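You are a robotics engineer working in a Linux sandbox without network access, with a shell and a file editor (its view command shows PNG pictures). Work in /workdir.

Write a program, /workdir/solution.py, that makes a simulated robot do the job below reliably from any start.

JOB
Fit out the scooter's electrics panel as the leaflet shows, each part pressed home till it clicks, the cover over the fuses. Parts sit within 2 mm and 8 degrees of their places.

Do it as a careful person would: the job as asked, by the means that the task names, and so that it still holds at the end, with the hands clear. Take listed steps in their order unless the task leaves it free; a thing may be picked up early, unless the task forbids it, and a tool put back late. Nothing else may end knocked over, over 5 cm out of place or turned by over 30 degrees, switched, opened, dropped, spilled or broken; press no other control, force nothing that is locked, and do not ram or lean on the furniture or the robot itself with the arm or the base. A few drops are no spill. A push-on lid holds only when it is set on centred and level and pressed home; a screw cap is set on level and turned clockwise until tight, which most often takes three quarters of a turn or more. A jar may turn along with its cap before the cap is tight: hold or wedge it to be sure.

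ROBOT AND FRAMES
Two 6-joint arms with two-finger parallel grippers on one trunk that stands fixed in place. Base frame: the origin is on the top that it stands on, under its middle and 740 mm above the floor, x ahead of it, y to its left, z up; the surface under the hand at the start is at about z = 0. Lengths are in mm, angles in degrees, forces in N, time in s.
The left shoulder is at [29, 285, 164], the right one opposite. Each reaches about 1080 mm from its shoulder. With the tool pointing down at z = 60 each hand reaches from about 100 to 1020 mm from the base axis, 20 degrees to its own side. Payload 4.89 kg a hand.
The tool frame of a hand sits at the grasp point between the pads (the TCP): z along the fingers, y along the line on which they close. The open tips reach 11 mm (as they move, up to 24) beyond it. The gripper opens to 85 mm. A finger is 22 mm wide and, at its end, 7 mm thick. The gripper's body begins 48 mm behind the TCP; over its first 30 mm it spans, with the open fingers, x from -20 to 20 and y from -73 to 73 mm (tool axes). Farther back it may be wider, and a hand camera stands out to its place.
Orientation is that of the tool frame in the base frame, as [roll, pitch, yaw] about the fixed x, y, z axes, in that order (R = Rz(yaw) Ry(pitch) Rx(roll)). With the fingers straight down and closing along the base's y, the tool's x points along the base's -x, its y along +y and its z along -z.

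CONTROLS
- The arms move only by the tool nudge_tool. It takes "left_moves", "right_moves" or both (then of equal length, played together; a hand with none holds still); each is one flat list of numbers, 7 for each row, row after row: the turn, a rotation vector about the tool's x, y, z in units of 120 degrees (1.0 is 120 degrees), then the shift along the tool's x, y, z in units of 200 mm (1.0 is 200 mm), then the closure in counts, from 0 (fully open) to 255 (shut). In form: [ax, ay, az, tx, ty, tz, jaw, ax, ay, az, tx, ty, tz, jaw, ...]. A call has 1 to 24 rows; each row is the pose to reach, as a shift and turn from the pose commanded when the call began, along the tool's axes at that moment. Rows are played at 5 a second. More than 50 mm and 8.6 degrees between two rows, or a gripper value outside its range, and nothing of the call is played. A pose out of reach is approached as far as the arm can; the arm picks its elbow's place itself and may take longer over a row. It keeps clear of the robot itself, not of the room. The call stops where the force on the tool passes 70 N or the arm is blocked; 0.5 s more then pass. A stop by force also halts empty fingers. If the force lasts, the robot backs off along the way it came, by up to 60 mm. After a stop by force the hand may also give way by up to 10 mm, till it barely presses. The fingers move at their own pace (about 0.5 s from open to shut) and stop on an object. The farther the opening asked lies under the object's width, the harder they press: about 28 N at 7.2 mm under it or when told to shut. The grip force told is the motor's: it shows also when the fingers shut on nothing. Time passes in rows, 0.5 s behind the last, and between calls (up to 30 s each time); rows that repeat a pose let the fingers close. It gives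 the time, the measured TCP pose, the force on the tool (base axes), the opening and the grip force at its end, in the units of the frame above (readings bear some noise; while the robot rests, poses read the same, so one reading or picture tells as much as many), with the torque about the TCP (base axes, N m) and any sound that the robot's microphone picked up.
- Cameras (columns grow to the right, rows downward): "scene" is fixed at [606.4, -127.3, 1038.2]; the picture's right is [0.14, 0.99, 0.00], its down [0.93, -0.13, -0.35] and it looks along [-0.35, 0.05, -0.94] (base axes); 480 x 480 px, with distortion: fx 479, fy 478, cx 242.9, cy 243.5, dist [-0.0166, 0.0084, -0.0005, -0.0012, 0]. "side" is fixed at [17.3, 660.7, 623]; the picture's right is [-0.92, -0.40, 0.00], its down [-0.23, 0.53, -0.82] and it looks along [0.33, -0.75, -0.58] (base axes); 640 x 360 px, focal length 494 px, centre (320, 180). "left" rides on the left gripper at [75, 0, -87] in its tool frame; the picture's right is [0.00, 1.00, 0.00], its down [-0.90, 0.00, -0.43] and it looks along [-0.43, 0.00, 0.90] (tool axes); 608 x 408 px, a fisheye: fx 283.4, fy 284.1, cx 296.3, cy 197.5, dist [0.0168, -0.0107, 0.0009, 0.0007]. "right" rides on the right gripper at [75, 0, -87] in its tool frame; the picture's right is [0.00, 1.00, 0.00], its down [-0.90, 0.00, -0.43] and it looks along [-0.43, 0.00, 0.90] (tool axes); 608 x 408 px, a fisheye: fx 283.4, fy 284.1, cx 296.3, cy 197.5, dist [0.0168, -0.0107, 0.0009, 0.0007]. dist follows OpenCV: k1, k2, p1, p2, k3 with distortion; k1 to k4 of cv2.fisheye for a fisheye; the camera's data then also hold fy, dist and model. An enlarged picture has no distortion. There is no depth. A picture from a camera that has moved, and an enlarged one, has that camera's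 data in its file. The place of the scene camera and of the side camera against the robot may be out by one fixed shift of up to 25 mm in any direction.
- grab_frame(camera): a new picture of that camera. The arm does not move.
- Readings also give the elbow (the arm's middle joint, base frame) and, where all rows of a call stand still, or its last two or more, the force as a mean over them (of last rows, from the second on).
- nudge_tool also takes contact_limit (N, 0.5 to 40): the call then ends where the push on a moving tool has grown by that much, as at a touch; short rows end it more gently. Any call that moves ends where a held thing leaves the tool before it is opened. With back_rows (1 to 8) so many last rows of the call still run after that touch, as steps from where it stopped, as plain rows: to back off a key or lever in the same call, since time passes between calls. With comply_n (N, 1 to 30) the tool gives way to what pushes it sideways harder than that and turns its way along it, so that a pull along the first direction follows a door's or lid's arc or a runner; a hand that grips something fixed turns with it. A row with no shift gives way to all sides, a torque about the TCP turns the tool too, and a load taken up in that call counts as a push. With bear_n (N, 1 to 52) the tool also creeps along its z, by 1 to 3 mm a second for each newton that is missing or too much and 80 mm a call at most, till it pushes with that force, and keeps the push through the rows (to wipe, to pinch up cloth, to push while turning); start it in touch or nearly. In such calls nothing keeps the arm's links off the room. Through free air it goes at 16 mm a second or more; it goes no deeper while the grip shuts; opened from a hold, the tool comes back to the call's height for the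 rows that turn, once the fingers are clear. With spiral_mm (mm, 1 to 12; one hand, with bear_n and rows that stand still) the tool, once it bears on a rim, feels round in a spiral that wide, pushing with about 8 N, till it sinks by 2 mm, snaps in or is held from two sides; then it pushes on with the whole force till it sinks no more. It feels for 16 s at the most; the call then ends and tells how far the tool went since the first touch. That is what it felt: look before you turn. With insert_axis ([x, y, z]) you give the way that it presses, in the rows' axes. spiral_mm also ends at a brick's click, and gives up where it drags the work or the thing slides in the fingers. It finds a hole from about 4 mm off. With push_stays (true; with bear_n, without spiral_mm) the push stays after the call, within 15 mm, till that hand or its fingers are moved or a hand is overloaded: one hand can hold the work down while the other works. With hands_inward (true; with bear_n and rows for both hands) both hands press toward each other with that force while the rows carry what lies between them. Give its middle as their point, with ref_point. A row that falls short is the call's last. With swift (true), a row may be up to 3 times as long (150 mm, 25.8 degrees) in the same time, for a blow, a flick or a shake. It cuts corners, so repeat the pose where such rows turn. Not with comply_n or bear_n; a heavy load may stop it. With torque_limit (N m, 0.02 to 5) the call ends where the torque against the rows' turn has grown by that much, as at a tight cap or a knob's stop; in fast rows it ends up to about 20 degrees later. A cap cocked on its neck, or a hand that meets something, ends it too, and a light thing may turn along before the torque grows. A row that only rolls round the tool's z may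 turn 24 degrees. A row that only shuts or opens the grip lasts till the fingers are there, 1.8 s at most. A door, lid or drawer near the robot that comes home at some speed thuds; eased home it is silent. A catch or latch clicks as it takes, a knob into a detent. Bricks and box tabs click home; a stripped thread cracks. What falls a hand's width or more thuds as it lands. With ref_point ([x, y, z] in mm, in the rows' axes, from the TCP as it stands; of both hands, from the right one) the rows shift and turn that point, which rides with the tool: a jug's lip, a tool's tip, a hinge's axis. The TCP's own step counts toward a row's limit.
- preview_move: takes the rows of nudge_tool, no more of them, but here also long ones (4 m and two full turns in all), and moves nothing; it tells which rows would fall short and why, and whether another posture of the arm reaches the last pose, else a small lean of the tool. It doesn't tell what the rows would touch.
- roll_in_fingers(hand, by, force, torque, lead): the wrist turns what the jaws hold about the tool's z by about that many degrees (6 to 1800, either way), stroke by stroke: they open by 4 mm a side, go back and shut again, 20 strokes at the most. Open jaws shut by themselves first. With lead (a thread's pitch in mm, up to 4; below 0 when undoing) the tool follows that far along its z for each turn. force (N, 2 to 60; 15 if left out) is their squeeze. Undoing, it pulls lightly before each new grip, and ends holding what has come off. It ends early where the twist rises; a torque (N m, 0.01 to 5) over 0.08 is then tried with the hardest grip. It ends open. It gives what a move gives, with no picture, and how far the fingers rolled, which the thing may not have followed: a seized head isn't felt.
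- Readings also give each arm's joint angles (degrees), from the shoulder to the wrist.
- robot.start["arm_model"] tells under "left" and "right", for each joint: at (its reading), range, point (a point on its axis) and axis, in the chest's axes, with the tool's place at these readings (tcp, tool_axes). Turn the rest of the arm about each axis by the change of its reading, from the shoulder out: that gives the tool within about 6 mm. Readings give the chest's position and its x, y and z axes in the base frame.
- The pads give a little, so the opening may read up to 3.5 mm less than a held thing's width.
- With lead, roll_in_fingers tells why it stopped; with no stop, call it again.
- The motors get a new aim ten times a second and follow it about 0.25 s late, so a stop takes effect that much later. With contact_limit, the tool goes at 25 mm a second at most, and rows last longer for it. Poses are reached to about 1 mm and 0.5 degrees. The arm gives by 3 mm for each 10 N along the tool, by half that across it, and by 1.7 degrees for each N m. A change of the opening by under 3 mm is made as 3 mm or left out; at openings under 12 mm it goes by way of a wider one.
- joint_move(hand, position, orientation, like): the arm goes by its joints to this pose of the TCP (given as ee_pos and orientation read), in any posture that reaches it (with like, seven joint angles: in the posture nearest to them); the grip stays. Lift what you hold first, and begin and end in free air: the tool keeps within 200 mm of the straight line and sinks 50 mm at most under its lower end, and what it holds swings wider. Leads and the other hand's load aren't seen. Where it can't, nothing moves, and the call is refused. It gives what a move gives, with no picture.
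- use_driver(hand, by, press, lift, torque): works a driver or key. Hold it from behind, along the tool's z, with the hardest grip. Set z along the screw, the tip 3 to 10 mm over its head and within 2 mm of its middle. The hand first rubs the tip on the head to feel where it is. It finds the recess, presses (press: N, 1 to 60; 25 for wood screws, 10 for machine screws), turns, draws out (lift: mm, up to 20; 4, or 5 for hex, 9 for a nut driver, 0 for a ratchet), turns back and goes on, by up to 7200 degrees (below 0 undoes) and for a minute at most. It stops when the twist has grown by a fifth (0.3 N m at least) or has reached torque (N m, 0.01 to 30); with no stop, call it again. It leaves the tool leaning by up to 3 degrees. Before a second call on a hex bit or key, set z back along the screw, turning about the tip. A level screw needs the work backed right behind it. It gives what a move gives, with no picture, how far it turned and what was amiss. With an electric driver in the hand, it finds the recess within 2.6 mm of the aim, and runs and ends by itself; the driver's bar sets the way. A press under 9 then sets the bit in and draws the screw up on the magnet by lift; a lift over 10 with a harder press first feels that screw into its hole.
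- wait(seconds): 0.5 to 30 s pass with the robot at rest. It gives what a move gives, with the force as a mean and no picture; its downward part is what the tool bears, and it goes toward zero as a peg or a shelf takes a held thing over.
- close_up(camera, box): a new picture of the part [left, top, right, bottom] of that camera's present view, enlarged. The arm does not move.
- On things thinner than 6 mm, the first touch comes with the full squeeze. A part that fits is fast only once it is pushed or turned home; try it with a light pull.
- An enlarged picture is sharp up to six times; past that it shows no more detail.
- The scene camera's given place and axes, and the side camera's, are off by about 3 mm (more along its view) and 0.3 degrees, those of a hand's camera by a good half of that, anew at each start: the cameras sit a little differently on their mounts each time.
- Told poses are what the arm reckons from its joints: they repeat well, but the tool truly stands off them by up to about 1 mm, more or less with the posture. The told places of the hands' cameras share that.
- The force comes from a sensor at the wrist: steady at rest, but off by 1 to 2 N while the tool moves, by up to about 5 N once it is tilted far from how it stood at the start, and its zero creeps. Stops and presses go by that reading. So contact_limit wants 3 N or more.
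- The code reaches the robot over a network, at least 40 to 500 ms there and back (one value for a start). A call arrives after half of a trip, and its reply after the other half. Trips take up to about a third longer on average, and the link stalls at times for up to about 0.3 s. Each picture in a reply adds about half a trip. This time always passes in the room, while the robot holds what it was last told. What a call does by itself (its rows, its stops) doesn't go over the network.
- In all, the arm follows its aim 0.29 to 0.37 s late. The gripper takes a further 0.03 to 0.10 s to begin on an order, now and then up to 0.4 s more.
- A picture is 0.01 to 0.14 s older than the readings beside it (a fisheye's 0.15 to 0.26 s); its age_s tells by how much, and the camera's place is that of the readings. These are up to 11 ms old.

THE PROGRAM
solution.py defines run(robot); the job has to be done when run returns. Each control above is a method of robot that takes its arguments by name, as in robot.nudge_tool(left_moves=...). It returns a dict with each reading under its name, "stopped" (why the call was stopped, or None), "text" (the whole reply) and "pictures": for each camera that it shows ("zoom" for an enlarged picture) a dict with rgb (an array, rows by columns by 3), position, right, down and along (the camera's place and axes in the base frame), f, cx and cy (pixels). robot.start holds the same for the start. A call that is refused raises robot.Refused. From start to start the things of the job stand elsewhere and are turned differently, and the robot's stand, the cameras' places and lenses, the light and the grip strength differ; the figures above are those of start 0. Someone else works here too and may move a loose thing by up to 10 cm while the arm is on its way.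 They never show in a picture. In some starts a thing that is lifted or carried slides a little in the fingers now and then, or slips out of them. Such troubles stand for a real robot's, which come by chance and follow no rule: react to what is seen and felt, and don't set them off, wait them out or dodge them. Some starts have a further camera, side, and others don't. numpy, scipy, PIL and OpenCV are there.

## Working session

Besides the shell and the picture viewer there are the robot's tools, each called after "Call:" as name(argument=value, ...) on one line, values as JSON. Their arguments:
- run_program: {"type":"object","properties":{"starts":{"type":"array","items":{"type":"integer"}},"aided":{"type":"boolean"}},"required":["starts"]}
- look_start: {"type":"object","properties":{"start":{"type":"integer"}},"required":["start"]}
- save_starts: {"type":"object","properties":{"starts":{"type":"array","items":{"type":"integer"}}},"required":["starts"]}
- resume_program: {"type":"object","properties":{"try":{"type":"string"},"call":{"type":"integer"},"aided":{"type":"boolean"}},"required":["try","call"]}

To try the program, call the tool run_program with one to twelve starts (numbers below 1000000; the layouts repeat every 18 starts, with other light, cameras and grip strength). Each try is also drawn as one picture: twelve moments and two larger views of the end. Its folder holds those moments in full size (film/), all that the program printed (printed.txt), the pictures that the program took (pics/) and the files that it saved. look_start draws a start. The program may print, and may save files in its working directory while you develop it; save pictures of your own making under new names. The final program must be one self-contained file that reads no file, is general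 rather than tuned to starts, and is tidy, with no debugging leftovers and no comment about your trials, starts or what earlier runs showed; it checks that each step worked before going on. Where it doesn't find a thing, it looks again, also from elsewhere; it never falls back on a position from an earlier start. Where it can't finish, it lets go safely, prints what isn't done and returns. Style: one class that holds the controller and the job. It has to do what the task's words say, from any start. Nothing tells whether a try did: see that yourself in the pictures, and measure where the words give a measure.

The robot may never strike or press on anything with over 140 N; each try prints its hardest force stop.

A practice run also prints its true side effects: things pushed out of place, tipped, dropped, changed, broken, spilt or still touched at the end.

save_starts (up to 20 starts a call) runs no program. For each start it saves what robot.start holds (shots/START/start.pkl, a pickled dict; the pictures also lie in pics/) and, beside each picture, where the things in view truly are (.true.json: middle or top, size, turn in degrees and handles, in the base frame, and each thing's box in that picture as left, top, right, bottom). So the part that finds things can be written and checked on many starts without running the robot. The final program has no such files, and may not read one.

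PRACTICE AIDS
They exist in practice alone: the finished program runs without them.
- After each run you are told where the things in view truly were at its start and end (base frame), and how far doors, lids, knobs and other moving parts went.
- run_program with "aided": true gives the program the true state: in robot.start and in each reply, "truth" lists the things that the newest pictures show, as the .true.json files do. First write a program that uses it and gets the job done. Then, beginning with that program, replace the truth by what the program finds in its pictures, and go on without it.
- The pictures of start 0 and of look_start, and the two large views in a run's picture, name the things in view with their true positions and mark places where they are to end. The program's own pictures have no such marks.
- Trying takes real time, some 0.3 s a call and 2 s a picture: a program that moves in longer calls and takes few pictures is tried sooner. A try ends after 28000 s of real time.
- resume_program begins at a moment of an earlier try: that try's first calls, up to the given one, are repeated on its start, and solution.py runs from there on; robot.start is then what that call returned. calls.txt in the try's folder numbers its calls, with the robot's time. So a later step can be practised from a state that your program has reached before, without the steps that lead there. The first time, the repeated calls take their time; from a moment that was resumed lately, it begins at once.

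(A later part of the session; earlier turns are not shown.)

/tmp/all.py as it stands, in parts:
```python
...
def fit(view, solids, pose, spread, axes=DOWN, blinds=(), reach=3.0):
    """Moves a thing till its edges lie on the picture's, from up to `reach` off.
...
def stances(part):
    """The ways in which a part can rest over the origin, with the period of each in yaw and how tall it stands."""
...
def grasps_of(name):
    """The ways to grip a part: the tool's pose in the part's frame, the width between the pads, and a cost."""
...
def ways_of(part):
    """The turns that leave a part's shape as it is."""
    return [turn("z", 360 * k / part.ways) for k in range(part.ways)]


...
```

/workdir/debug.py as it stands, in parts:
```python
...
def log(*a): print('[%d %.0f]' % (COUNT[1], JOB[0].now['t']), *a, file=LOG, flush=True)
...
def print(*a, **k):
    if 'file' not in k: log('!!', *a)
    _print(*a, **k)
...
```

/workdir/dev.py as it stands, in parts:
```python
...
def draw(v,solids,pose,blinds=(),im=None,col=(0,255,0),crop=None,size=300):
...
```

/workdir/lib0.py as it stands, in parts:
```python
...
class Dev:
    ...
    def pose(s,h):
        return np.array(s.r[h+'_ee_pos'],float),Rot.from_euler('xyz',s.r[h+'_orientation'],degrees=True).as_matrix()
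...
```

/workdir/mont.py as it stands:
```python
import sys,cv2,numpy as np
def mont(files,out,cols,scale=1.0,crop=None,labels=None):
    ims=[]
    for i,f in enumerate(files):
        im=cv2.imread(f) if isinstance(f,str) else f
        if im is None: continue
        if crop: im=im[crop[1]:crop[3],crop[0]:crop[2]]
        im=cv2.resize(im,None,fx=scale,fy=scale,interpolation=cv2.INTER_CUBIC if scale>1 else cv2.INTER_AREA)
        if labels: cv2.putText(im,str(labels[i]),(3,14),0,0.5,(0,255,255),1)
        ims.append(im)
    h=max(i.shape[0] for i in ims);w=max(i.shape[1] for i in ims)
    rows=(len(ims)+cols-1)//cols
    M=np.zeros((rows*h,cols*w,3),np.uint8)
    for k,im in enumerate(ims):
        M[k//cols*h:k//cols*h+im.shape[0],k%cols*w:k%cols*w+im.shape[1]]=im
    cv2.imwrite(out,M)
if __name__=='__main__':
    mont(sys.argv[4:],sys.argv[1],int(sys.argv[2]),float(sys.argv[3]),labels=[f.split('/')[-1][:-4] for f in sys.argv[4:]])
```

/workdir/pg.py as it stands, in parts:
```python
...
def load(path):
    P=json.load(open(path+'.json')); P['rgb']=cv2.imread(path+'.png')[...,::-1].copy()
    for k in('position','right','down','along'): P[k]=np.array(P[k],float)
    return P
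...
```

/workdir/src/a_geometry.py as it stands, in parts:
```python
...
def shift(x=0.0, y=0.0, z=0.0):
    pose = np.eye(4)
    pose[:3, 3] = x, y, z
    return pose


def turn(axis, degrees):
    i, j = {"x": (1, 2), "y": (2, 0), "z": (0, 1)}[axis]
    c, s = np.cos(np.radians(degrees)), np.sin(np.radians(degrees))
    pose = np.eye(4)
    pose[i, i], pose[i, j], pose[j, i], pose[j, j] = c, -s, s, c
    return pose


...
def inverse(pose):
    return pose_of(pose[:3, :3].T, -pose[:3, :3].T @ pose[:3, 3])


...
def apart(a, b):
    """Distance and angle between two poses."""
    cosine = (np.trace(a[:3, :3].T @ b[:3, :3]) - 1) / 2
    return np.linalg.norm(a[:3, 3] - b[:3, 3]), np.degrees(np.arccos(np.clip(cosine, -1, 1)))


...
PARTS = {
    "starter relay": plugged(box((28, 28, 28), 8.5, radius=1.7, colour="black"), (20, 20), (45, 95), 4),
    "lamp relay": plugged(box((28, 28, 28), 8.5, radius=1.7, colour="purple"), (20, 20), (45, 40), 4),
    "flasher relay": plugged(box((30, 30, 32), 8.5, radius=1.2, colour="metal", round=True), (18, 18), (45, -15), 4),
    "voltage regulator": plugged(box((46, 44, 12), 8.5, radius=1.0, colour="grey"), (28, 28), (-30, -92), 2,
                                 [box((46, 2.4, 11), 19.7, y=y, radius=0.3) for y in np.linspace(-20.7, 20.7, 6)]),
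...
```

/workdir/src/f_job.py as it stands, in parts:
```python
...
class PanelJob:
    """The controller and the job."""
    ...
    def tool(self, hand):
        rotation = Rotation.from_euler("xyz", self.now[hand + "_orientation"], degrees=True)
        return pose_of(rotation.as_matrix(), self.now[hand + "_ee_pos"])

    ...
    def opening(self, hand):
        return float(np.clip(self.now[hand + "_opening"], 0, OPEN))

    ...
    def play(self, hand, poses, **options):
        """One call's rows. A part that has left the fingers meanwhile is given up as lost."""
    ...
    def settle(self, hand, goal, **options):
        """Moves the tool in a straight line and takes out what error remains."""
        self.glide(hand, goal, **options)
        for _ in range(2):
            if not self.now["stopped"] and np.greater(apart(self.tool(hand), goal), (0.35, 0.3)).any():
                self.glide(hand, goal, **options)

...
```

View /workdir/v/m.png

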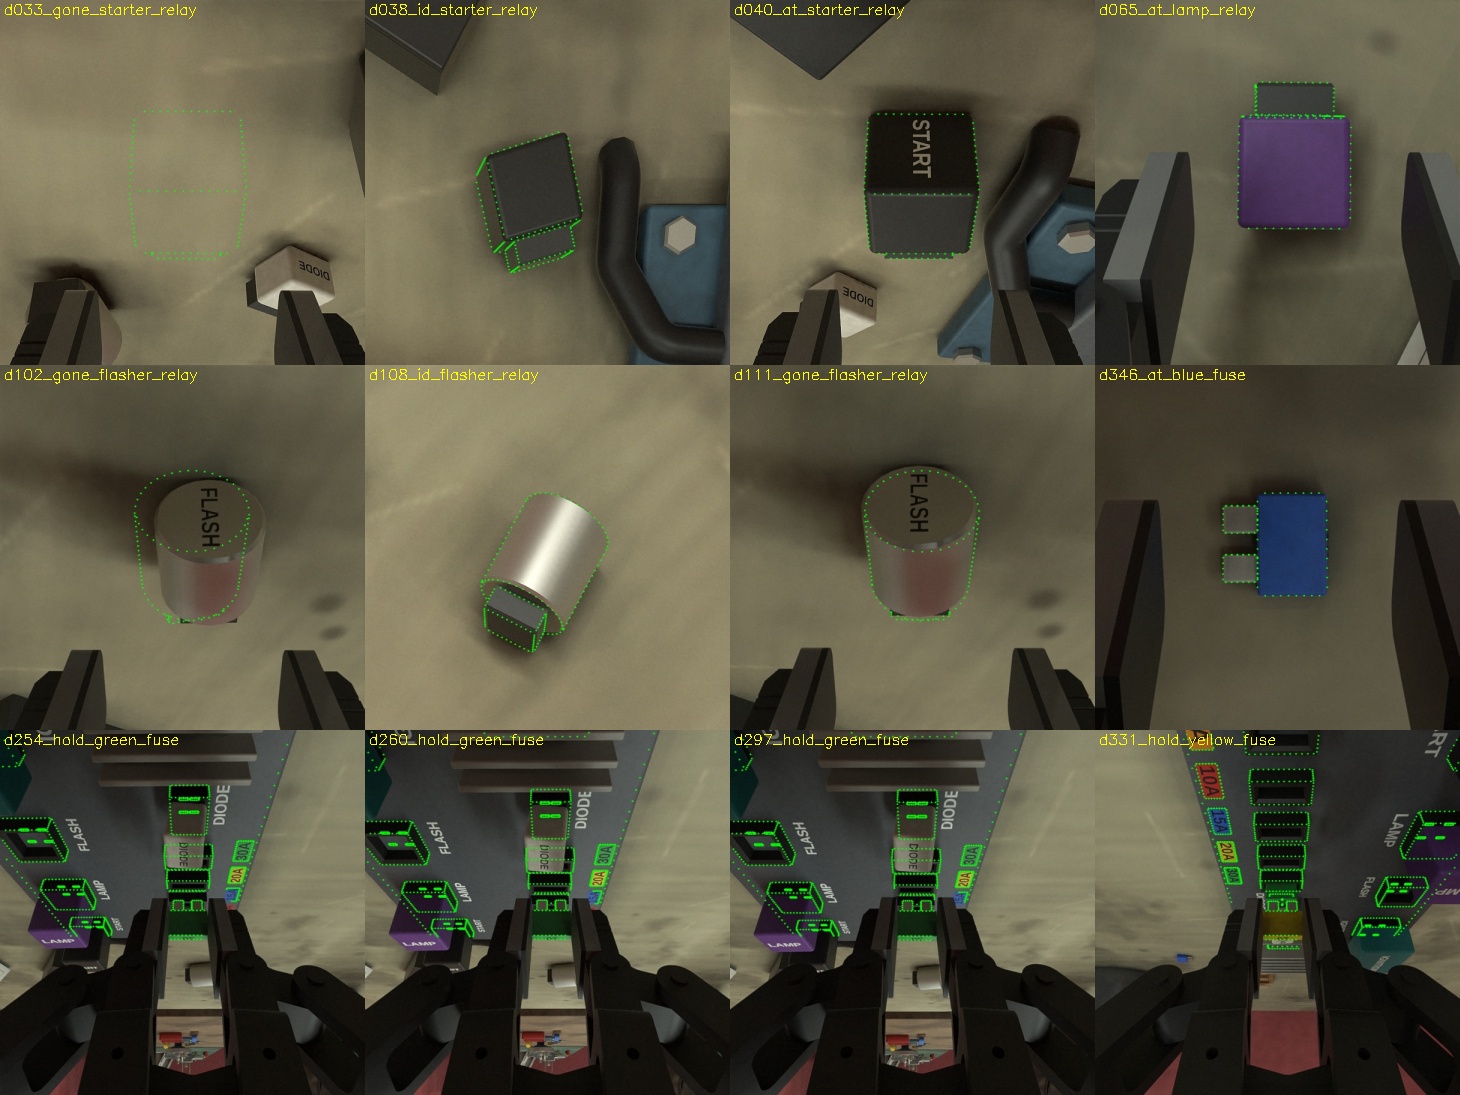

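```bash
cd /workdir && for s in 2 4; do echo "== $s"; sed 's/np.float64//g' runs/009_start$s/log.txt | grep -v "^\[[0-9 ]*\]      " | grep -v "identify\|reply nudge_tool None\|press to" | cut -c1-150 | awk '/flasher relay: it is not where/ {c++} {print}' | grep -n "" | sed -n '1,400p' | grep -i "!!\|PRESSED\|stopped\|CRASH" | cut -c1-130 | awk '{printf "%s | ", $0; if (NR%2==0) print ""}' | sed 's/[0-9]*:\[/[/g'; done
```

```text
== 2
[54 99] PRESSED starter relay True | [58 106] !! lamp relay: it lies otherwise than it seemed | 
[78 141] PRESSED lamp relay True | [83 155] !! flasher relay: it is not where it was | 
[90 168] !! flasher relay: it is not where it was | [97 180] !! flasher relay: it is not where it was | 
[104 193] !! flasher relay: it is not where it was | [111 208] !! flasher relay: it is not where it was | 
[118 223] !! flasher relay: it is not where it was | [125 239] !! flasher relay: it is not where it was | 
[132 252] !! flasher relay: it is not where it was | [143 275]   reply nudge_tool stopped in row 3 (right hand): the held thing left the tool; the commanded pose is now the measure | 
[143 275] !! voltage regulator: it has left the fingers | [168 314] PRESSED voltage regulator True | 
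[191 355] PRESSED ignition unit True | [225 421] PRESSED diode pack False | 
[233 431] PRESSED diode pack False | [241 442] PRESSED diode pack False | 
[242 443] !! diode pack: it does not click home | [265 489] PRESSED diode pack False | 
[273 499] PRESSED diode pack False | [281 510] PRESSED diode pack False | 
[282 511] !! diode pack: it does not click home | [305 556] PRESSED diode pack False | 
[313 567] PRESSED diode pack False | [321 577] PRESSED diode pack False | 
[322 578] !! diode pack: it does not click home | [345 623] PRESSED diode pack False | 
[350 629] PRESSED diode pack False | [358 640] PRESSED diode pack False | 
[359 641] !! diode pack: it does not click home | [399 726] PRESSED green fuse True | 
[437 796] PRESSED yellow fuse True | [439 800] !! blue fuse: there is no clear way | 
[439 800] !! blue fuse: there is no clear way | [439 800] !! blue fuse: there is no clear way | 
[439 800] !! blue fuse: there is no clear way | [439 800] !! blue fuse: there is no clear way | 
[439 800] !! blue fuse: there is no clear way | [439 800] !! blue fuse: there is no clear way | 
[439 800] !! blue fuse: there is no clear way | [473 874] PRESSED red fuse True | 
[483 894] !! orange fuse: there is no clear way | [484 896] !! orange fuse: there is no clear way | 
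[484 896] !! orange fuse: there is no clear way | [484 896] !! orange fuse: there is no clear way | 
[484 896] !! orange fuse: there is no clear way | [484 896] !! orange fuse: there is no clear way | 
[484 896] !! orange fuse: there is no clear way | [484 896] !! orange fuse: there is no clear way | 
[498 929] !! fuse cover: there is no clear way | [499 930] !! fuse cover: there is no clear way | 
[499 930] !! fuse cover: there is no clear way | [499 930] !! fuse cover: there is no clear way | 
[499 930] !! fuse cover: there is no clear way | [499 930] !! fuse cover: there is no clear way | 
[499 930] !! fuse cover: there is no clear way | [499 930] CRASH Traceback (most recent call last): | 
== 4
[36 74] !! starter relay: it lies otherwise than it seemed | [71 144] PRESSED starter relay True | 
[75 154] !! lamp relay: it lies otherwise than it seemed | [91 182] PRESSED lamp relay False | 
[101 196] PRESSED lamp relay True | [125 243] PRESSED flasher relay False | 
[137 261] PRESSED flasher relay False | [149 279] PRESSED flasher relay False | 
[150 280] !! flasher relay: it does not click home | [159 309] !! flasher relay: it lies otherwise than it seemed | 
[174 342] PRESSED flasher relay False | [181 352] PRESSED flasher relay False | 
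[187 360] PRESSED flasher relay False | [188 361] !! flasher relay: it does not click home | 
[211 413] PRESSED flasher relay False | [219 424] PRESSED flasher relay False | 
[227 435] PRESSED flasher relay False | [228 437] !! flasher relay: it does not click home | 
[232 448]   reply nudge_tool stopped in row 8 (left hand): the force on the tool changed by as much as was asked; the commanded | [251 479] PRESSED flasher relay False | 
[259 489] PRESSED flasher relay False | [266 499] PRESSED flasher relay False | 
[267 500] !! flasher relay: it does not click home | [293 551] PRESSED voltage regulator True | 
[315 592] PRESSED ignition unit True | [353 670] PRESSED diode pack True | 
[362 689]   reply nudge_tool stopped in row 3 (right hand): the held thing left the tool; the commanded pose is now the measur | [363 691] !! green fuse: the fingers did not shut on it | 
[392 746] !! green fuse: the fingers did not shut on it | [452 866] !! green fuse: it is not to be seen | 
[453 870] !! green fuse: there is no clear way | [453 870] !! green fuse: there is no clear way | 
[453 870] !! green fuse: there is no clear way | [453 870] !! green fuse: there is no clear way | 
[453 870] !! green fuse: there is no clear way | [485 939] PRESSED yellow fuse True | 
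[520 1016] PRESSED blue fuse True | [523 1024] !! red fuse: there is no clear way | 
[523 1024] !! red fuse: there is no clear way | [523 1024] !! red fuse: there is no clear way | 
[523 1024] !! red fuse: there is no clear way | [523 1024] !! red fuse: there is no clear way | 
[523 1024] !! red fuse: there is no clear way | [523 1024] !! red fuse: there is no clear way | 
[523 1024] !! red fuse: there is no clear way | [547 1079] !! orange fuse: there is no clear way | 
[548 1081] !! orange fuse: there is no clear way | [548 1081] !! orange fuse: there is no clear way | 
[548 1081] !! orange fuse: there is no clear way | [548 1081] !! orange fuse: there is no clear way | 
[548 1081] !! orange fuse: there is no clear way | [548 1081] !! orange fuse: there is no clear way | 
[564 1116]   reply nudge_tool stopped in row 5 (left hand): the held thing left the tool; the commanded pose is now the measur | [564 1116] !! fuse cover: it has left the fingers | 
[584 1148] PRESSED fuse cover False | [585 1150] !! fuse cover: the left arm did not get through: it fell short | 
[592 1159]   reply nudge_tool stopped in row 4 (left hand): the force on the tool passed its limit at 70 N (the readings are f | [592 1159] PRESSED fuse cover False | 
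[600 1170] PRESSED fuse cover False | [608 1180] PRESSED fuse cover False | 
[609 1182] !! fuse cover: it does not click home | [610 1183] !! fuse cover: there is no place to lay it down | 
[610 1183] !! fuse cover: there is no place to lay it down | [610 1183] !! fuse cover: there is no place to lay it down | 
[610 1183] !! fuse cover: there is no place to lay it down | [612 1192] !! Not done: the flasher relay is not fitted. | 
[612 1192] !! Not done: the green fuse is not fitted. | [612 1192] !! Not done: the red fuse is not fitted. | 
[612 1192] !! Not done: the orange fuse is not fitted. | [612 1192] !! Not done: the fuse cover is not fitted. | 
```

```bash
cd /workdir && cat > lg.sh <<'E'
#!/bin/bash
# lg.sh run from to : log lines with call numbers in [from,to]
sed 's/np.float64//g; s/array//g' runs/$1/log.txt | awk -v a=${2:-0} -v b=${3:-99999} '{n=substr($1,2)+0} /^\[/ && n>=a && n<=b' | cut -c1-${W:-150}
E
chmod +x lg.sh; ./lg.sh 009_start2 192 241; echo; ./lg.sh 009_start4 102 149; ./lg.sh 009_start4 354 392 | grep -v identify
```

```text
[193 358] PLAN diode pack ('left', 'relay', 'tilt', 0, 'camera', 'low', 'w', 22.0, 'slack', 13, (4.2)) 2.6s
[195 366] relocate [430.18 341.6    8.  ] moved [1.15 0.32] score 0.88 edges 0.75 up [-1.  0. -0.]
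[201 376] shut 22.0 32.2 F [ 0.3 -0.5 -0.4]
[207 390] laid diode pack [390.75 383.98   8.  ]
[207 390] PLAN diode pack ('left', 'direct', 'tilt', 30, 'camera', 'top', 'w', 22.0, 'slack', 13, (1.7)) 0.2s
[209 392] relocate [390.75 382.09   8.  ] moved [1.89 0.33] score 0.93 edges 0.87 up [-1.  0. -0.]
[215 402] shut 22.0 31.6 F [-0.5 -0.2 -0.2]
[219 411] hold [-4.13  0.24  7.43] [-0.07  0.79  0.12] score 0.89 share 0.78 tilt 60 camera low
[219 411] panel off [1.21 2.47 0.84] 0.04
[222 416] press to [297.89  94.8   57.34] F [-3.1  1.9  1.1]
[223 418]      [298.1  95.1  64.7] F [-3.2  2.8  8.1] op 22.0
[224 419]      [297.6  95.1  64.4] F [-2.3  2.6 22.9] op 22.0
[225 421]      [298.2  95.1  64.8] F [-2.5  1.4  4.9] op 22.0
[225 421] PRESSED diode pack False
[227 422] hold [-0.75 -0.4   0.79] [-0.08  0.62  0.12] score 0.85 share 0.83 tilt 61 camera low
[227 422] panel off [1.31 2.26 0.93] 0.08
[230 427] press to [296.82  94.99  56.82] F [-2.9  2.1  0.3]
[231 428]      [296.5  94.9  64.2] F [-2.8  1.6  8. ] op 22.0
[232 430]      [296.   95.1  63.9] F [-2.4  0.5 22.2] op 22.0
[233 431]      [296.5  94.9  64.3] F [-2.7  1.9  3.8] op 22.0
[233 431] PRESSED diode pack False
[235 433] hold [-0.12 -0.12  0.29] [-0.07 -0.04  0.13] score 0.83 share 0.83 tilt 61 camera low
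[235 433] panel off [1.24 2.11 0.82] 0.04
[238 437] press to [296.42  95.02  56.76] F [-3.1  1.5  1.1]
[239 439]      [296.6  95.2  64.3] F [-2.6  1.7  8. ] op 22.0
[240 441]      [296.1  95.2  63.9] F [-1.8  0.7 23.1] op 22.0
[241 442]      [296.6  95.2  64.3] F [-3.4  2.3  3.9] op 22.0
[241 442] PRESSED diode pack False

[103 200] PLAN flasher relay ('left', 'direct', 'tilt', 30, 'camera', 'low', 'w', 30.0, 'slack', 13, (1.3)) 0.7s
[105 206] relocate [463.35 241.38  15.16] moved [ 2.42 10.56] score 0.57 edges 0.45 up [ 0.2   0.98 -0.01]
[111 216] shut 30.0 38.5 F [-1.3 -1.  -0.1]
[115 227] hold [-1.09  0.27  1.56] [-0.01 -0.75  0.18] score 0.69 share 0.58 tilt 60 camera top
[115 227] panel off [ 0.85  2.1  -0.34] -0.08
[118 231] press to [351.06  -5.6   62.09] F [-1.8 -2.6 -0.7]
[119 233]      [350.6  -5.9  67.2] F [-2.1 -2.3 -1.3] op 30.0
[120 235]      [350.9  -5.6  62.8] F [-2.  -2.4 -1.5] op 30.0
[121 237]      [350.7  -5.7  62. ] F [-2.8 -1.3  5.7] op 30.0
[122 238]      [350.7  -5.6  61.7] F [-3.3  0.7 15.2] op 30.0
[123 240]      [350.8  -5.7  61.1] F [-4.1  1.5 21.8] op 30.0
[124 242]      [350.7  -5.4  60.6] F [-4.7  2.1 30.9] op 30.0
[125 243]      [350.7  -5.1  61. ] F [-2.7 -1.1  2.8] op 30.0
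[125 243] PRESSED flasher relay False
[127 244] hold [-0.28 -0.33  0.15] [-0.46 -2.    0.34] score 0.66 share 0.58 tilt 61 camera top
[127 244] panel off [ 0.65  1.99 -0.71] -0.08
[130 249] press to [351.3   -6.25  61.26] F [-1.8 -1.9 -1. ]
[131 251]      [350.9  -6.9  66. ] F [-2.4 -2.6 -0.9] op 30.0
[132 253]      [351.   -7.1  61.7] F [-2.2 -2.5  0. ] op 30.0
[133 254]      [351.1  -7.1  60.3] F [-2.4 -1.3  5.8] op 30.0
[134 256]      [351.2  -7.   60. ] F [-2.9  0.  13.5] op 30.0
[135 258]      [351.   -6.5  59.6] F [-4.1  0.3 23.4] op 30.0
[136 260]      [351.1  -7.1  58.3] F [-4.6  1.1 28.4] op 30.0
[137 261]      [351.   -6.9  58.6] F [-2.6 -1.7  3.6] op 30.0
[137 261] PRESSED flasher relay False
[139 262] hold [ 1.35  0.3  -0.1 ] [-0.57 -2.28  0.44] score 0.64 share 0.60 tilt 63 camera top
[139 262] panel off [ 0.62  1.97 -0.42] -0.11
[142 267] press to [351.04  -7.25  59.39] F [-2.6 -2.6 -1.5]
[143 269]      [351.1  -6.5  64.9] F [-2.5 -3.2 -1. ] op 30.0
[144 270]      [351.2  -6.5  59.7] F [-2.5 -2.6 -0.6] op 30.0
[145 272]      [351.4  -6.6  58.2] F [-2.5 -2.1  3.3] op 30.0
[146 274]      [351.5  -6.1  57.7] F [-3.1  1.  13.2] op 30.0
[147 276]      [351.5  -6.1  57.3] F [-1.2  3.7 20.3] op 30.0
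[148 277]      [351.4  -6.7  56.4] F [-1.8  2.8 27.5] op 29.6
[149 279]      [351.4  -6.5  56.7] F [-2.7 -2.   4.2] op 29.6
[149 279] PRESSED flasher relay False
[355 674] PLAN green fuse ('right', 'relay', 'tilt', 30, 'camera', 'top', 'w', 19.5, 'slack', 13, (6.9)) 0.8s
[358 682] relocate [  87.64 -236.23    2.6 ] moved [1.38 0.32] score 0.97 edges 0.96 up [0. 1. 0.]
[362 689]   reply nudge_tool stopped in row 3 (right hand): the held thing left the tool; the commanded pose is now the measured one ['stopped in row 
[362 689] shut 0.0 30.3 F [ 0.3 -0.7  0.1]
[363 691] !! green fuse: the fingers did not shut on it
[382 724] PLAN green fuse ('right', 'relay', 'tilt', 30, 'camera', 'low', 'w', 19.5, 'slack', 13, (7.0)) 0.8s
[385 733] relocate [  36.68 -249.72    2.6 ] moved [1.48 0.66] score 0.97 edges 0.93 up [-0.  1. -0.]
[391 744]   reply nudge_tool None ['heard: thud']
[391 744] shut 0.0 27.6 F [ 0.3 -1.   0.4]
[392 746] !! green fuse: the fingers did not shut on it
```

```bash
cd /workdir && ls runs/009_start2/d2[0-4]* runs/009_start4/d1[0-4]* runs/009_start4/d3[5-9]* runs/009_start4/d5[5-9]* | tr '\n' ' ' | sed 's#runs/009_##g'
```

```text
start2/d209_at_diode_pack.jpg start2/d219_hold_diode_pack.jpg start2/d227_hold_diode_pack.jpg start2/d235_hold_diode_pack.jpg start4/d105_at_flasher_relay.jpg start4/d115_hold_flasher_relay.jpg start4/d127_hold_flasher_relay.jpg start4/d139_hold_flasher_relay.jpg start4/d358_at_green_fuse.jpg start4/d368_id_flasher_relay.jpg start4/d369_id_green_fuse.jpg start4/d374_id_flasher_relay.jpg start4/d382_id_green_fuse.jpg start4/d385_at_green_fuse.jpg start4/d398_id_blue_fuse.jpg start4/d556_at_fuse_cover.jpg start4/d568_id_fuse_cover.jpg start4/d570_at_fuse_cover.jpg start4/d579_hold_fuse_cover.jpg start4/d588_hold_fuse_cover.jpg start4/d594_hold_fuse_cover.jpg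 
```

```bash
cd /workdir && A=runs/009_start2; B=runs/009_start4; python3 mont.py v/m.png 4 0.62 $A/d209_at* $A/d219_hold* $A/d227_hold* $B/d105_at* $B/d115_hold* $B/d139_hold* $B/d385_at* $B/d556_at* $B/d570_at* $B/d579_hold* $B/d588_hold* $B/d594_hold*; ./lg.sh 009_start4 549 609 | grep -v identify
```

```text
[553 1093] laid orange fuse [ 350.  -212.     2.6]
[553 1093] PLAN fuse cover ('left', 'direct', 'tilt', 0, 'camera', 'low', 'w', 33.0, 'slack', 13, (0.1)) 0.2s
[556 1102] relocate [451.26 368.1   -1.32] moved [1.83 0.78] score 0.98 edges 0.68 up [-0.01  0.    1.  ]
[562 1113] shut 32.8 37.0 F [-0.6  0.9 -0.2]
[564 1116]   reply nudge_tool stopped in row 5 (left hand): the held thing left the tool; the commanded pose is now the measured one ['stopped in row 
[564 1116] !! fuse cover: it has left the fingers
[568 1120] PLAN fuse cover ('left', 'direct', 'tilt', 0, 'camera', 'top', 'w', 33.0, 'slack', 13, (5.1)) 0.1s
[570 1125] relocate [385.9  314.51  -0.98] moved [1.1  0.21] score 0.71 edges 0.76 up [-0. -0.  1.]
[576 1136] shut 32.8 37.9 F [-0.7  0.3 -1.1]
[579 1141] hold [ 0.85  0.5  -0.17] [ 0.03 -0.23  0.1 ] score 0.86 share 0.51 tilt 0 camera top
[579 1141] panel off [-0.28  0.35 -1.41] -0.12
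[582 1146] press to [275.1   36.79  48.64] F [-2.2 -5.2 25.8]
[583 1147]      [275.9  35.4  59. ] F [-3.1 -3.3 40.7] op 32.8
[584 1148]      [275.9  35.3  59. ] F [-2.4 -4.9 33.1] op 32.8
[584 1148] PRESSED fuse cover False
[585 1150] !! fuse cover: the left arm did not get through: it fell short
[588 1152] hold [ 0.1  -0.11  0.27] [-0.02 10.51 -0.07] score 0.64 share 0.49 tilt 0 camera top
[588 1152] panel off [-0.26  0.56 -1.3 ] -0.16
[591 1157] press to [274.95  35.28  41.62] F [-5.9  3.7 39.5]
[592 1159]   reply nudge_tool stopped in row 4 (left hand): the force on the tool passed its limit at 70 N (the readings are from after the stop); the
[592 1159]      [274.4  34.2  49.1] F [-1.3  0.2  2.5] op 32.8
[592 1159] PRESSED fuse cover False
[594 1160] hold [-0.95  0.45 -0.1 ] [-0.01 -0.52  0.05] score 0.55 share 0.50 tilt 10 camera low
[594 1160] panel off [-0.35  0.85 -1.42] -0.18
[597 1165] press to [275.35  34.73  41.62] F [-1.4  0.  -0.8]
[598 1167]      [275.5  33.5  49.1] F [-2.2 -0.6  6.1] op 32.8
[599 1168]      [275.6  33.3  48.9] F [-3.8  1.8 19.3] op 32.8
[600 1170]      [275.6  33.4  49. ] F [-1.1 -1.4  5.3] op 32.8
[600 1170] PRESSED fuse cover False
[602 1171] hold [-5.06 -0.01  0.73] [-0.    0.84  0.07] score 0.66 share 0.29 tilt 10 camera low
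[602 1171] panel off [-0.11  0.74 -1.43] -0.18
[605 1176] press to [275.63  29.42  40.78] F [-0.5  0.1 -0.9]
[606 1178]      [275.5  29.2  49. ] F [-4.   2.8  8.4] op 32.8
[607 1179]      [275.5  29.2  48.9] F [-7.   6.8 23.3] op 32.8
[608 1180]      [275.6  29.1  49. ] F [-3.6  2.1  5.8] op 32.8
[608 1180] PRESSED fuse cover False
[609 1182] !! fuse cover: it does not click home
```

View /workdir/v/m.png

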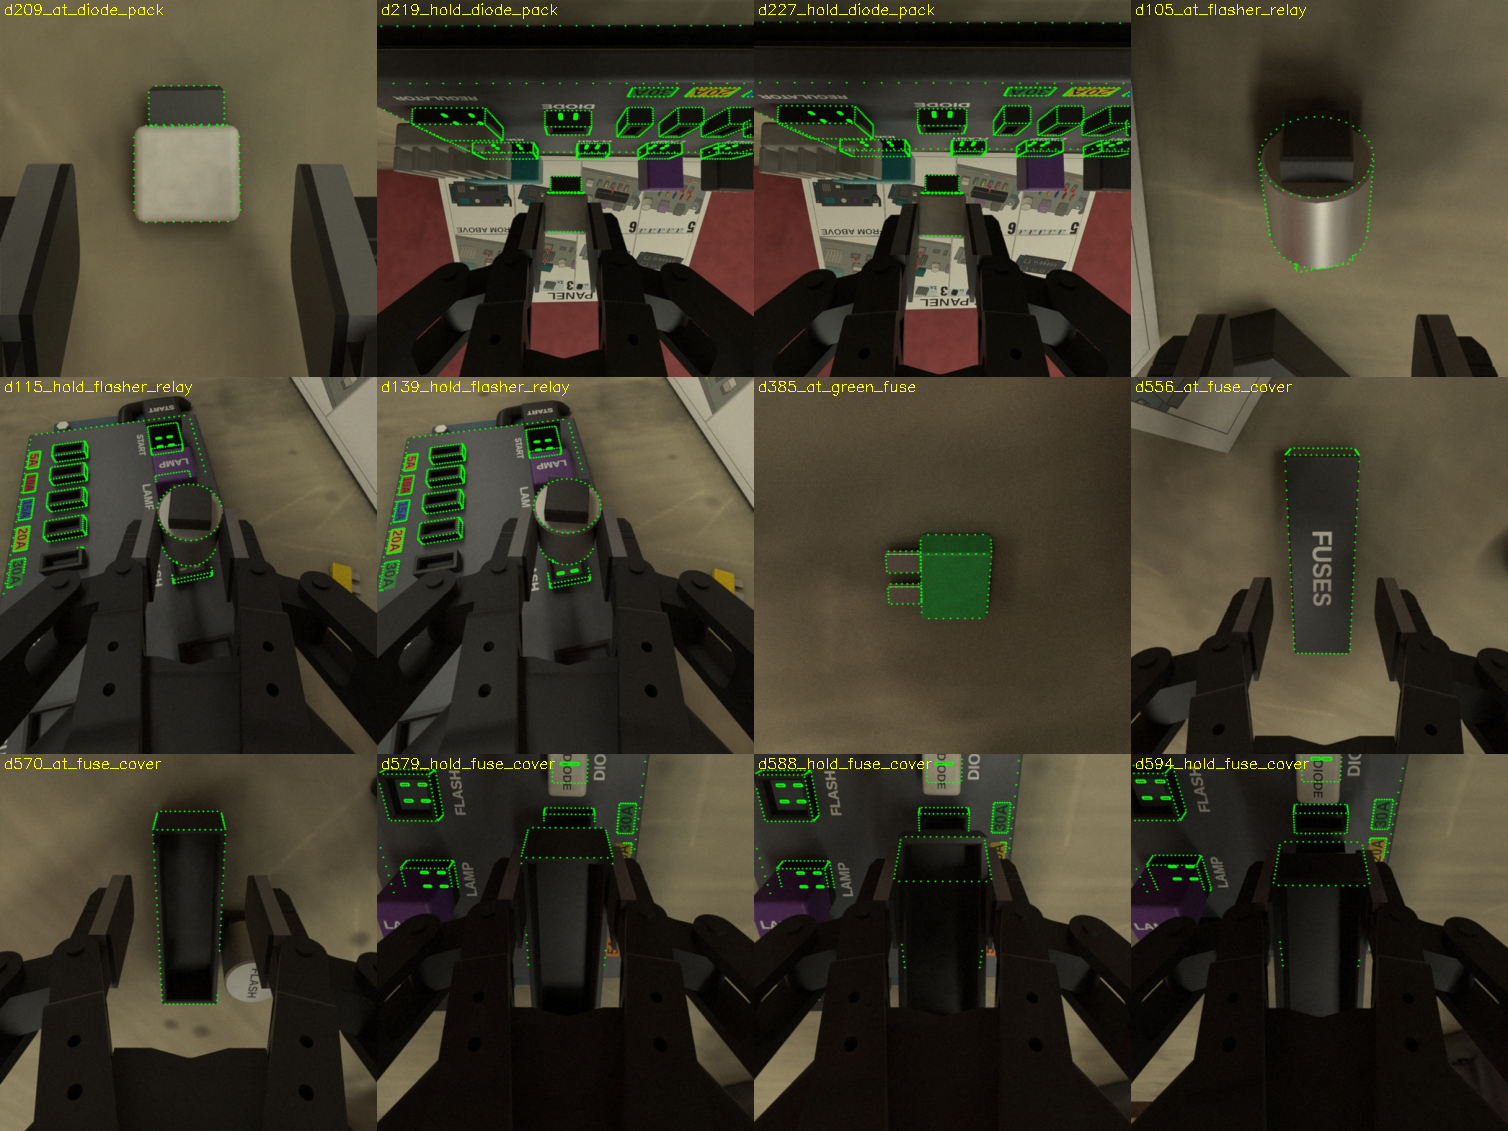

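```bash
cd /workdir && cp solution.py /tmp/solution_009.py && cat > solution.py <<'E'
import numpy as np
from scipy.spatial.transform import Rotation
def run(robot):
    s=robot.start
    h=min(('left','right'),key=lambda h:s[h+'_ee_pos'][2])
    R=Rotation.from_euler('xyz',s[h+'_orientation'],degrees=True).as_matrix()
    ax=(R.T@[0,0,-1]).tolist()
    print(s[h+'_ee_pos'],s[h+'_orientation'],s['t'])
    r=robot.nudge_tool(**{h+'_moves':[0,0,0,0,0,0,253]*2},bear_n=20,spiral_mm=4,insert_axis=ax)
    print([l for l in r['text'].split('\n') if not l.startswith(('left' if h=='right' else 'right','chest')) and 'joint' not in l and 'elbow' not in l], list(r['pictures']))
    r=robot.wait(seconds=0.5)
    print(r[h+'_ee_pos'],r[h+'_wrist_force'])
E
```

```text
(no output)
```

Call:
resume_program(try="009_start1", call=255)

```text
start 1: the program ran to its end; ended at 571 s after 2 calls; force stops 0; side effects: green fuse is still touched; diode pack is still touched; picture: runs/010_start1/film.png
truly, at the start (base frame, mm): starter relay middle [392.0, 184.0, 14.0], turned -174.0 degrees; lamp relay middle [518.0, -30.0, 14.0], turned 115.0 degrees; flasher relay middle [305.0, 218.0, 15.0], turned 18.0 degrees; ignition unit middle [571.0, -422.0, 15.0], turned -109.0 degrees; voltage regulator middle [486.0, -131.0, 16.0], turned 58.0 degrees; diode pack middle [332.0, 138.0, 8.0], turned 61.0 degrees; orange fuse middle [388.0, -275.0, 3.0], turned -146.0 degrees; red fuse middle [474.0, -257.0, 3.0], turned -55.0 degrees; blue fuse middle [194.0, -301.0, 3.0], turned -13.0 degrees; yellow fuse middle [458.0, -302.0, 3.0], turned 54.0 degrees; green fuse middle [409.0, -487.0, 3.0], turned 161.0 degrees; fuse cover middle [500.0, 203.0, 12.0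], turned -120.0 degrees; leaflet middle [668.0, 7.0, 133.0], turned -92.0 degrees; fuse block middle [290.0, -340.0, 6.0], turned -90.0 degrees
truly, at the end (base frame, mm): starter relay middle [405.0, 25.0, 42.0], turned 180.0 degrees; lamp relay middle [405.0, -30.0, 42.0], turned -179.0 degrees; flasher relay middle [305.0, 218.0, 15.0], turned 18.0 degrees; ignition unit middle [405.0, -155.0, 39.0], turned -90.0 degrees; voltage regulator middle [330.0, -162.0, 40.0], turned -90.0 degrees; diode pack middle [326.0, -105.0, 39.0], turned 90.0 degrees; orange fuse middle [388.0, -275.0, 3.0], turned -146.0 degrees; red fuse middle [474.0, -257.0, 3.0], turned -55.0 degrees; blue fuse middle [194.0, -301.0, 3.0], turned -13.0 degrees; yellow fuse middle [458.0, -302.0, 3.0], turned 54.0 degrees; green fuse middle [325.0, -69.0, 38.0], turned -88.0 degrees; fuse cover middle [500.0, 203.0, 12.0], turned -120.0 degrees; fuse block middle [290.0, -340.0, 6.0], turned -90.0 degrees; leaflet middle [668.0, 7.0, 133.0], turned -92.0 degrees
[324.0, -89.6, 68.4] [179.8, 30.0, -89.6] 560.7
['t: 569.6', 'right_ee_pos: [324.5, -85.9, 58.9]', 'right_orientation: [-179.4, 31.9, -87.1]', 'right_wrist_force: [-0.4, 1.4, 0.3]', 'right_mean force: [-0.18, 0.52, 9.37]', 'right_torque: [0.0, 0.05, 0.02]', 'right_opening: 18.9', 'right_grip_force: 26.3', 'the right tool went since the first touch: [-0.1, 2.7, -6.5]', 'stopped in row 2 (right hand): it sank and bears again, or is held from two sides; the commanded pose is now the measured one'] []
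[324.5, -85.9, 59.0] [-0.3, 1.2, 0.3]
```

Call:
resume_program(try="009_start2", call=238)

```text
start 2: the program ran to its end; ended at 457 s after 2 calls; force stops 0; side effects: diode pack is still touched; picture: runs/011_start2/film.png
truly, at the start (base frame, mm): starter relay middle [504.0, 233.0, 14.0], turned -5.0 degrees; lamp relay middle [438.0, 449.0, 14.0], turned 92.0 degrees; flasher relay middle [222.0, 332.0, 15.0], turned -135.0 degrees; ignition unit middle [500.0, 79.0, 15.0], turned 159.0 degrees; voltage regulator middle [416.0, -105.0, 16.0], turned -87.0 degrees; diode pack middle [443.0, 345.0, 8.0], turned 102.0 degrees; orange fuse middle [474.0, -230.0, 3.0], turned -42.0 degrees; red fuse middle [418.0, -215.0, 3.0], turned 92.0 degrees; blue fuse middle [134.0, -99.0, 3.0], turned 116.0 degrees; yellow fuse middle [204.0, -13.0, 3.0], turned -4.0 degrees; green fuse middle [518.0, 14.0, 3.0], turned -112.0 degrees; fuse cover middle [543.0, 377.0, 12.0], turned 178.0 degrees; leaflet middle [663.0, 110.0, 133.0], turned -94.0 degrees; fuse block middle [290.0, -140.0, 6.0], turned -90.0 degrees
truly, at the end (base frame, mm): starter relay middle [405.0, 224.0, 43.0], turned -90.0 degrees; lamp relay middle [405.0, 170.0, 42.0], turned -91.0 degrees; flasher relay middle [222.0, 332.0, 15.0], turned -135.0 degrees; ignition unit middle [405.0, 45.0, 39.0], turned 90.0 degrees; voltage regulator middle [330.0, 38.0, 40.0], turned -90.0 degrees; diode pack middle [318.0, 95.0, 46.0], turned 90.0 degrees; orange fuse middle [474.0, -230.0, 3.0], turned -42.0 degrees; red fuse middle [418.0, -215.0, 3.0], turned 92.0 degrees; blue fuse middle [134.0, -99.0, 3.0], turned 116.0 degrees; yellow fuse middle [204.0, -13.0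, 3.0], turned -4.0 degrees; green fuse middle [518.0, 14.0, 3.0], turned -112.0 degrees; fuse cover middle [543.0, 377.0, 12.0], turned 178.0 degrees; fuse block middle [290.0, -140.0, 6.0], turned -90.0 degrees; leaflet middle [663.0, 110.0, 133.0], turned -94.0 degrees
[296.9, 94.8, 68.2] [-179.0, 61.5, -179.3] 437.4
['t: 455.3', 'left_ee_pos: [296.9, 95.8, 64.6]', 'left_orientation: [-178.3, 61.6, -179.2]', 'left_wrist_force: [-8.5, 0.1, 10.7]', 'left_mean force: [-3.42, 1.64, 8.77]', 'left_torque: [-0.07, -0.28, -0.19]', 'left_opening: 22.0', 'left_grip_force: 31.4', 'the left tool went since the first touch: [0.2, 0.8, 0.1]'] []
[297.1, 95.9, 64.6] [-7.8, 0.1, 10.7]
```

```bash
cd /workdir && cat >> dev.py <<'E'
def vw(run,n):
    v=pickle.load(open('/workdir/runs/%s/v%03d.pkl'%(run,n),'rb')); v.rgb=cv2.imdecode(v.rgb,1); return v
def gam(im,g=0.6): return np.uint8(255*(im/255.)**g)
E
cat > t18.py <<'E'
from dev import *
v0=vw('009_start2',209); v=vw('009_start2',219)
part=PARTS['diode pack']
ch=None
best=None
for st in stances(part):
    for yaw in range(0,360,10):
        P=shift(390.75,382.09,0)@turn('z',yaw)@st.pose; P[:2,3]=390.75,382.09
        r=fit(v0,part.solids,P,[3,3,0,0,0,8])
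        if best is None or r.score>best.score: best=r
print(best.score,best.pose)
import re
print([l[:200] for l in open('runs/009_start2/calls.txt')][213:216])
G=min(grasps_of('diode pack'),key=lambda g:np.sum(apart(best.pose@g.pose,shift(z=-45)@v0.tool)) if 1 else 0)
G=min(((g,w) for g in grasps_of('diode pack') for w in ways_of(part)),key=lambda gw:np.sum(apart(best.pose@gw[1]@gw[0].pose,shift(z=-45)@v0.tool)))[0]
held=inverse(G.pose); print(held)
P=v.tool@held
r=fit(v,part.solids,P,[2,1,2,.5,4,.5],v.tool); print(r.score,(inverse(v.tool)@r.pose)[:3,3]-held[:3,3])
v.rgb=gam(v.rgb)
W=v.tool@shift(-4.13,.24,7.43)@held
mont([draw(v,part.solids,P,crop=30,size=480),draw(v,part.solids,W,crop=30,size=480),draw(v,part.solids[:1],shift(z=1e4)@P,crop=None,size=480)[200:440,180:420].repeat(2,0).repeat(2,1)],'v/m.png',3)
E
OMP_NUM_THREADS=1 python3 t18.py
```

```text
0.8673187606103142 [[ -0.    -0.87   0.5  390.76]
 [ -0.     0.5    0.87 382.08]
 [ -1.    -0.    -0.     8.  ]
 [  0.     0.     0.     1.  ]]
['214 400.5 s nudge_tool\n', '215 402.2 s nudge_tool\n', '216 403.7 s nudge_tool\n']
[[-0.5   0.   -0.87 17.59]
 [ 0.    1.    0.    0.  ]
 [ 0.87  0.   -0.5  33.83]
 [ 0.    0.    0.    1.  ]]
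0.713000567071902 [-1.    0.31  1.35]
```

View /workdir/v/m.png

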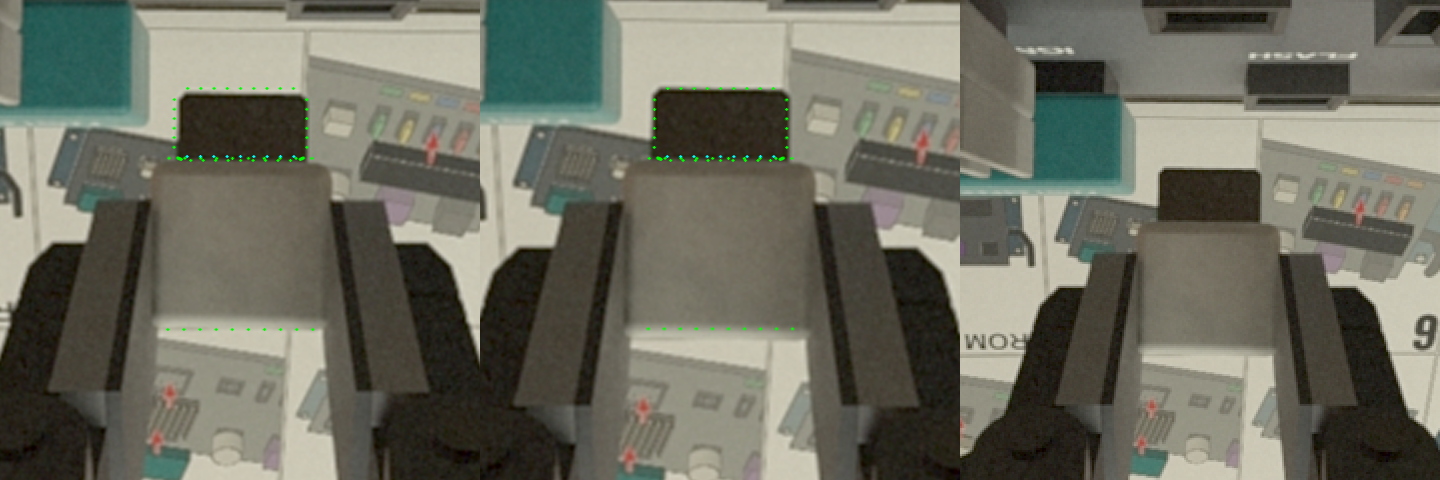

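```bash
cd /workdir && cat src/[a-h]_*.py > /tmp/base.py && cp /tmp/base.py solution.py && cat >> solution.py <<'E'
def run(robot):
    s=robot.start
    robot.start=dict(s)
    J=PanelJob.__new__(PanelJob); J.robot=robot; J.now=dict(s); J.hold=None; J.jaws=dict(left=0,right=0)
    h=min(('left','right'),key=lambda h:s[h+'_ee_pos'][2])
    T=J.tool(h)
    fuse=J.opening(h)<20
    if not fuse: T=shift(7,0,-0.5)@T
    f0=np.array(s[h+'_wrist_force'])
    def peck(dx,dy):
        J.settle(h,shift(dx,dy,-1)@T); a=J.tool(h)[:3,3]-T[:3,3]
        here=J.tool(h)
        J.play(h,[shift(z=-6*k)@here for k in (.34,.67,1,1)]); b=J.tool(h)[:3,3]-T[:3,3]; F=np.array(J.now[h+'_wrist_force'])-f0
        print('%.1f %.1f | %.1f %.1f | %.1f %.1f %.1f | %.0f %.0f %.0f'%(dx,dy,*a[:2],*b,*F))
        J.play(h,[shift(z=6)@J.tool(h)]*2)
        return b
    if fuse:
        for dy in (-.5,-1,-1.5,-2,-2.5,-3,0,.5,1,2): peck(0,dy)
        for dx in (-2,-1.5,-1,-.5,.5,1,1.5): peck(dx,-1.2)
    else:
        for dx in (0,-.5,-1,-1.5,-2,.5,1,1.5,2,2.5): peck(dx,0)
        for dy in (-1.5,-1,-.5,.5,1,1.5): peck(0,dy)
E
```

```text
(no output)
```

Call:
resume_program(try="009_start1", call=255)

```text
start 1: the program ran to its end; ended at 679 s after 81 calls; force stops 0; side effects: green fuse is still touched; picture: runs/012_start1/film.png
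truly, at the start (base frame, mm): starter relay middle [392.0, 184.0, 14.0], turned -174.0 degrees; lamp relay middle [518.0, -30.0, 14.0], turned 115.0 degrees; flasher relay middle [305.0, 218.0, 15.0], turned 18.0 degrees; ignition unit middle [571.0, -422.0, 15.0], turned -109.0 degrees; voltage regulator middle [486.0, -131.0, 16.0], turned 58.0 degrees; diode pack middle [332.0, 138.0, 8.0], turned 61.0 degrees; orange fuse middle [388.0, -275.0, 3.0], turned -146.0 degrees; red fuse middle [474.0, -257.0, 3.0], turned -55.0 degrees; blue fuse middle [194.0, -301.0, 3.0], turned -13.0 degrees; yellow fuse middle [458.0, -302.0, 3.0], turned 54.0 degrees; green fuse middle [409.0, -487.0, 3.0], turned 161.0 degrees; fuse cover middle [500.0, 203.0, 12.0], turned -120.0 degrees; leaflet middle [668.0, 7.0, 133.0], turned -92.0 degrees; fuse block middle [290.0, -340.0, 6.0], turned -90.0 degrees
truly, at the end (base frame, mm): starter relay middle [405.0, 25.0, 42.0], turned 180.0 degrees; lamp relay middle [405.0, -30.0, 42.0], turned -179.0 degrees; flasher relay middle [305.0, 218.0, 15.0], turned 18.0 degrees; ignition unit middle [405.0, -155.0, 39.0], turned -90.0 degrees; voltage regulator middle [330.0, -162.0, 40.0], turned -90.0 degrees; diode pack middle [325.0, -106.0, 39.0], turned 88.0 degrees; orange fuse middle [388.0, -275.0, 3.0], turned -146.0 degrees; red fuse middle [474.0, -257.0, 3.0], turned -55.0 degrees; blue fuse middle [194.0, -301.0, 3.0], turned -13.0 degrees; yellow fuse middle [458.0, -302.0, 3.0], turned 54.0 degrees; green fuse middle [326.0, -72.0, 45.0], turned -90.0 degrees; fuse cover middle [500.0, 203.0, 12.0], turned -120.0 degrees; fuse block middle [290.0, -340.0, 6.0], turned -90.0 degrees; leaflet middle [668.0, 7.0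, 133.0], turned -92.0 degrees
0.0 -0.5 | 0.1 -0.5 | 0.2 -0.1 -3.0 | -3 6 14
0.0 -1.0 | 0.4 -1.1 | 0.6 -0.9 -5.1 | 1 4 6
0.0 -1.5 | 0.2 -1.9 | 0.1 -1.1 -5.5 | -1 0 4
0.0 -2.0 | -0.2 -1.5 | 0.1 -1.7 -5.4 | 2 -1 4
0.0 -2.5 | -0.2 -2.2 | 0.3 -2.1 -5.6 | -0 3 6
0.0 -3.0 | -0.4 -2.8 | 0.2 -2.4 -5.3 | 1 3 4
0.0 0.0 | -0.2 -0.3 | -0.2 0.0 -6.4 | 0 0 0
0.0 0.5 | 0.0 0.8 | 0.1 0.9 -7.3 | 1 -1 -0
0.0 1.0 | -0.9 1.0 | -0.6 1.1 -7.6 | 0 -0 0
0.0 2.0 | 0.3 2.7 | 0.4 2.5 -3.3 | -3 -1 12
-2.0 -1.2 | -2.2 -1.2 | -0.9 -0.5 -2.9 | 1 5 11
-1.5 -1.2 | -1.5 -0.5 | -1.1 0.2 -4.9 | 0 4 8
-1.0 -1.2 | -0.7 -1.1 | 0.2 -1.9 -5.9 | 1 -2 6
-0.5 -1.2 | -0.8 -1.2 | 0.2 -1.5 -6.0 | -0 -1 5
0.5 -1.2 | 0.6 -0.4 | 0.4 -1.2 -5.6 | -1 -1 4
1.0 -1.2 | 1.1 -1.3 | 0.6 -0.8 -5.1 | -3 1 5
1.5 -1.2 | 1.4 -1.1 | 0.5 -1.0 -5.9 | -4 1 6
```

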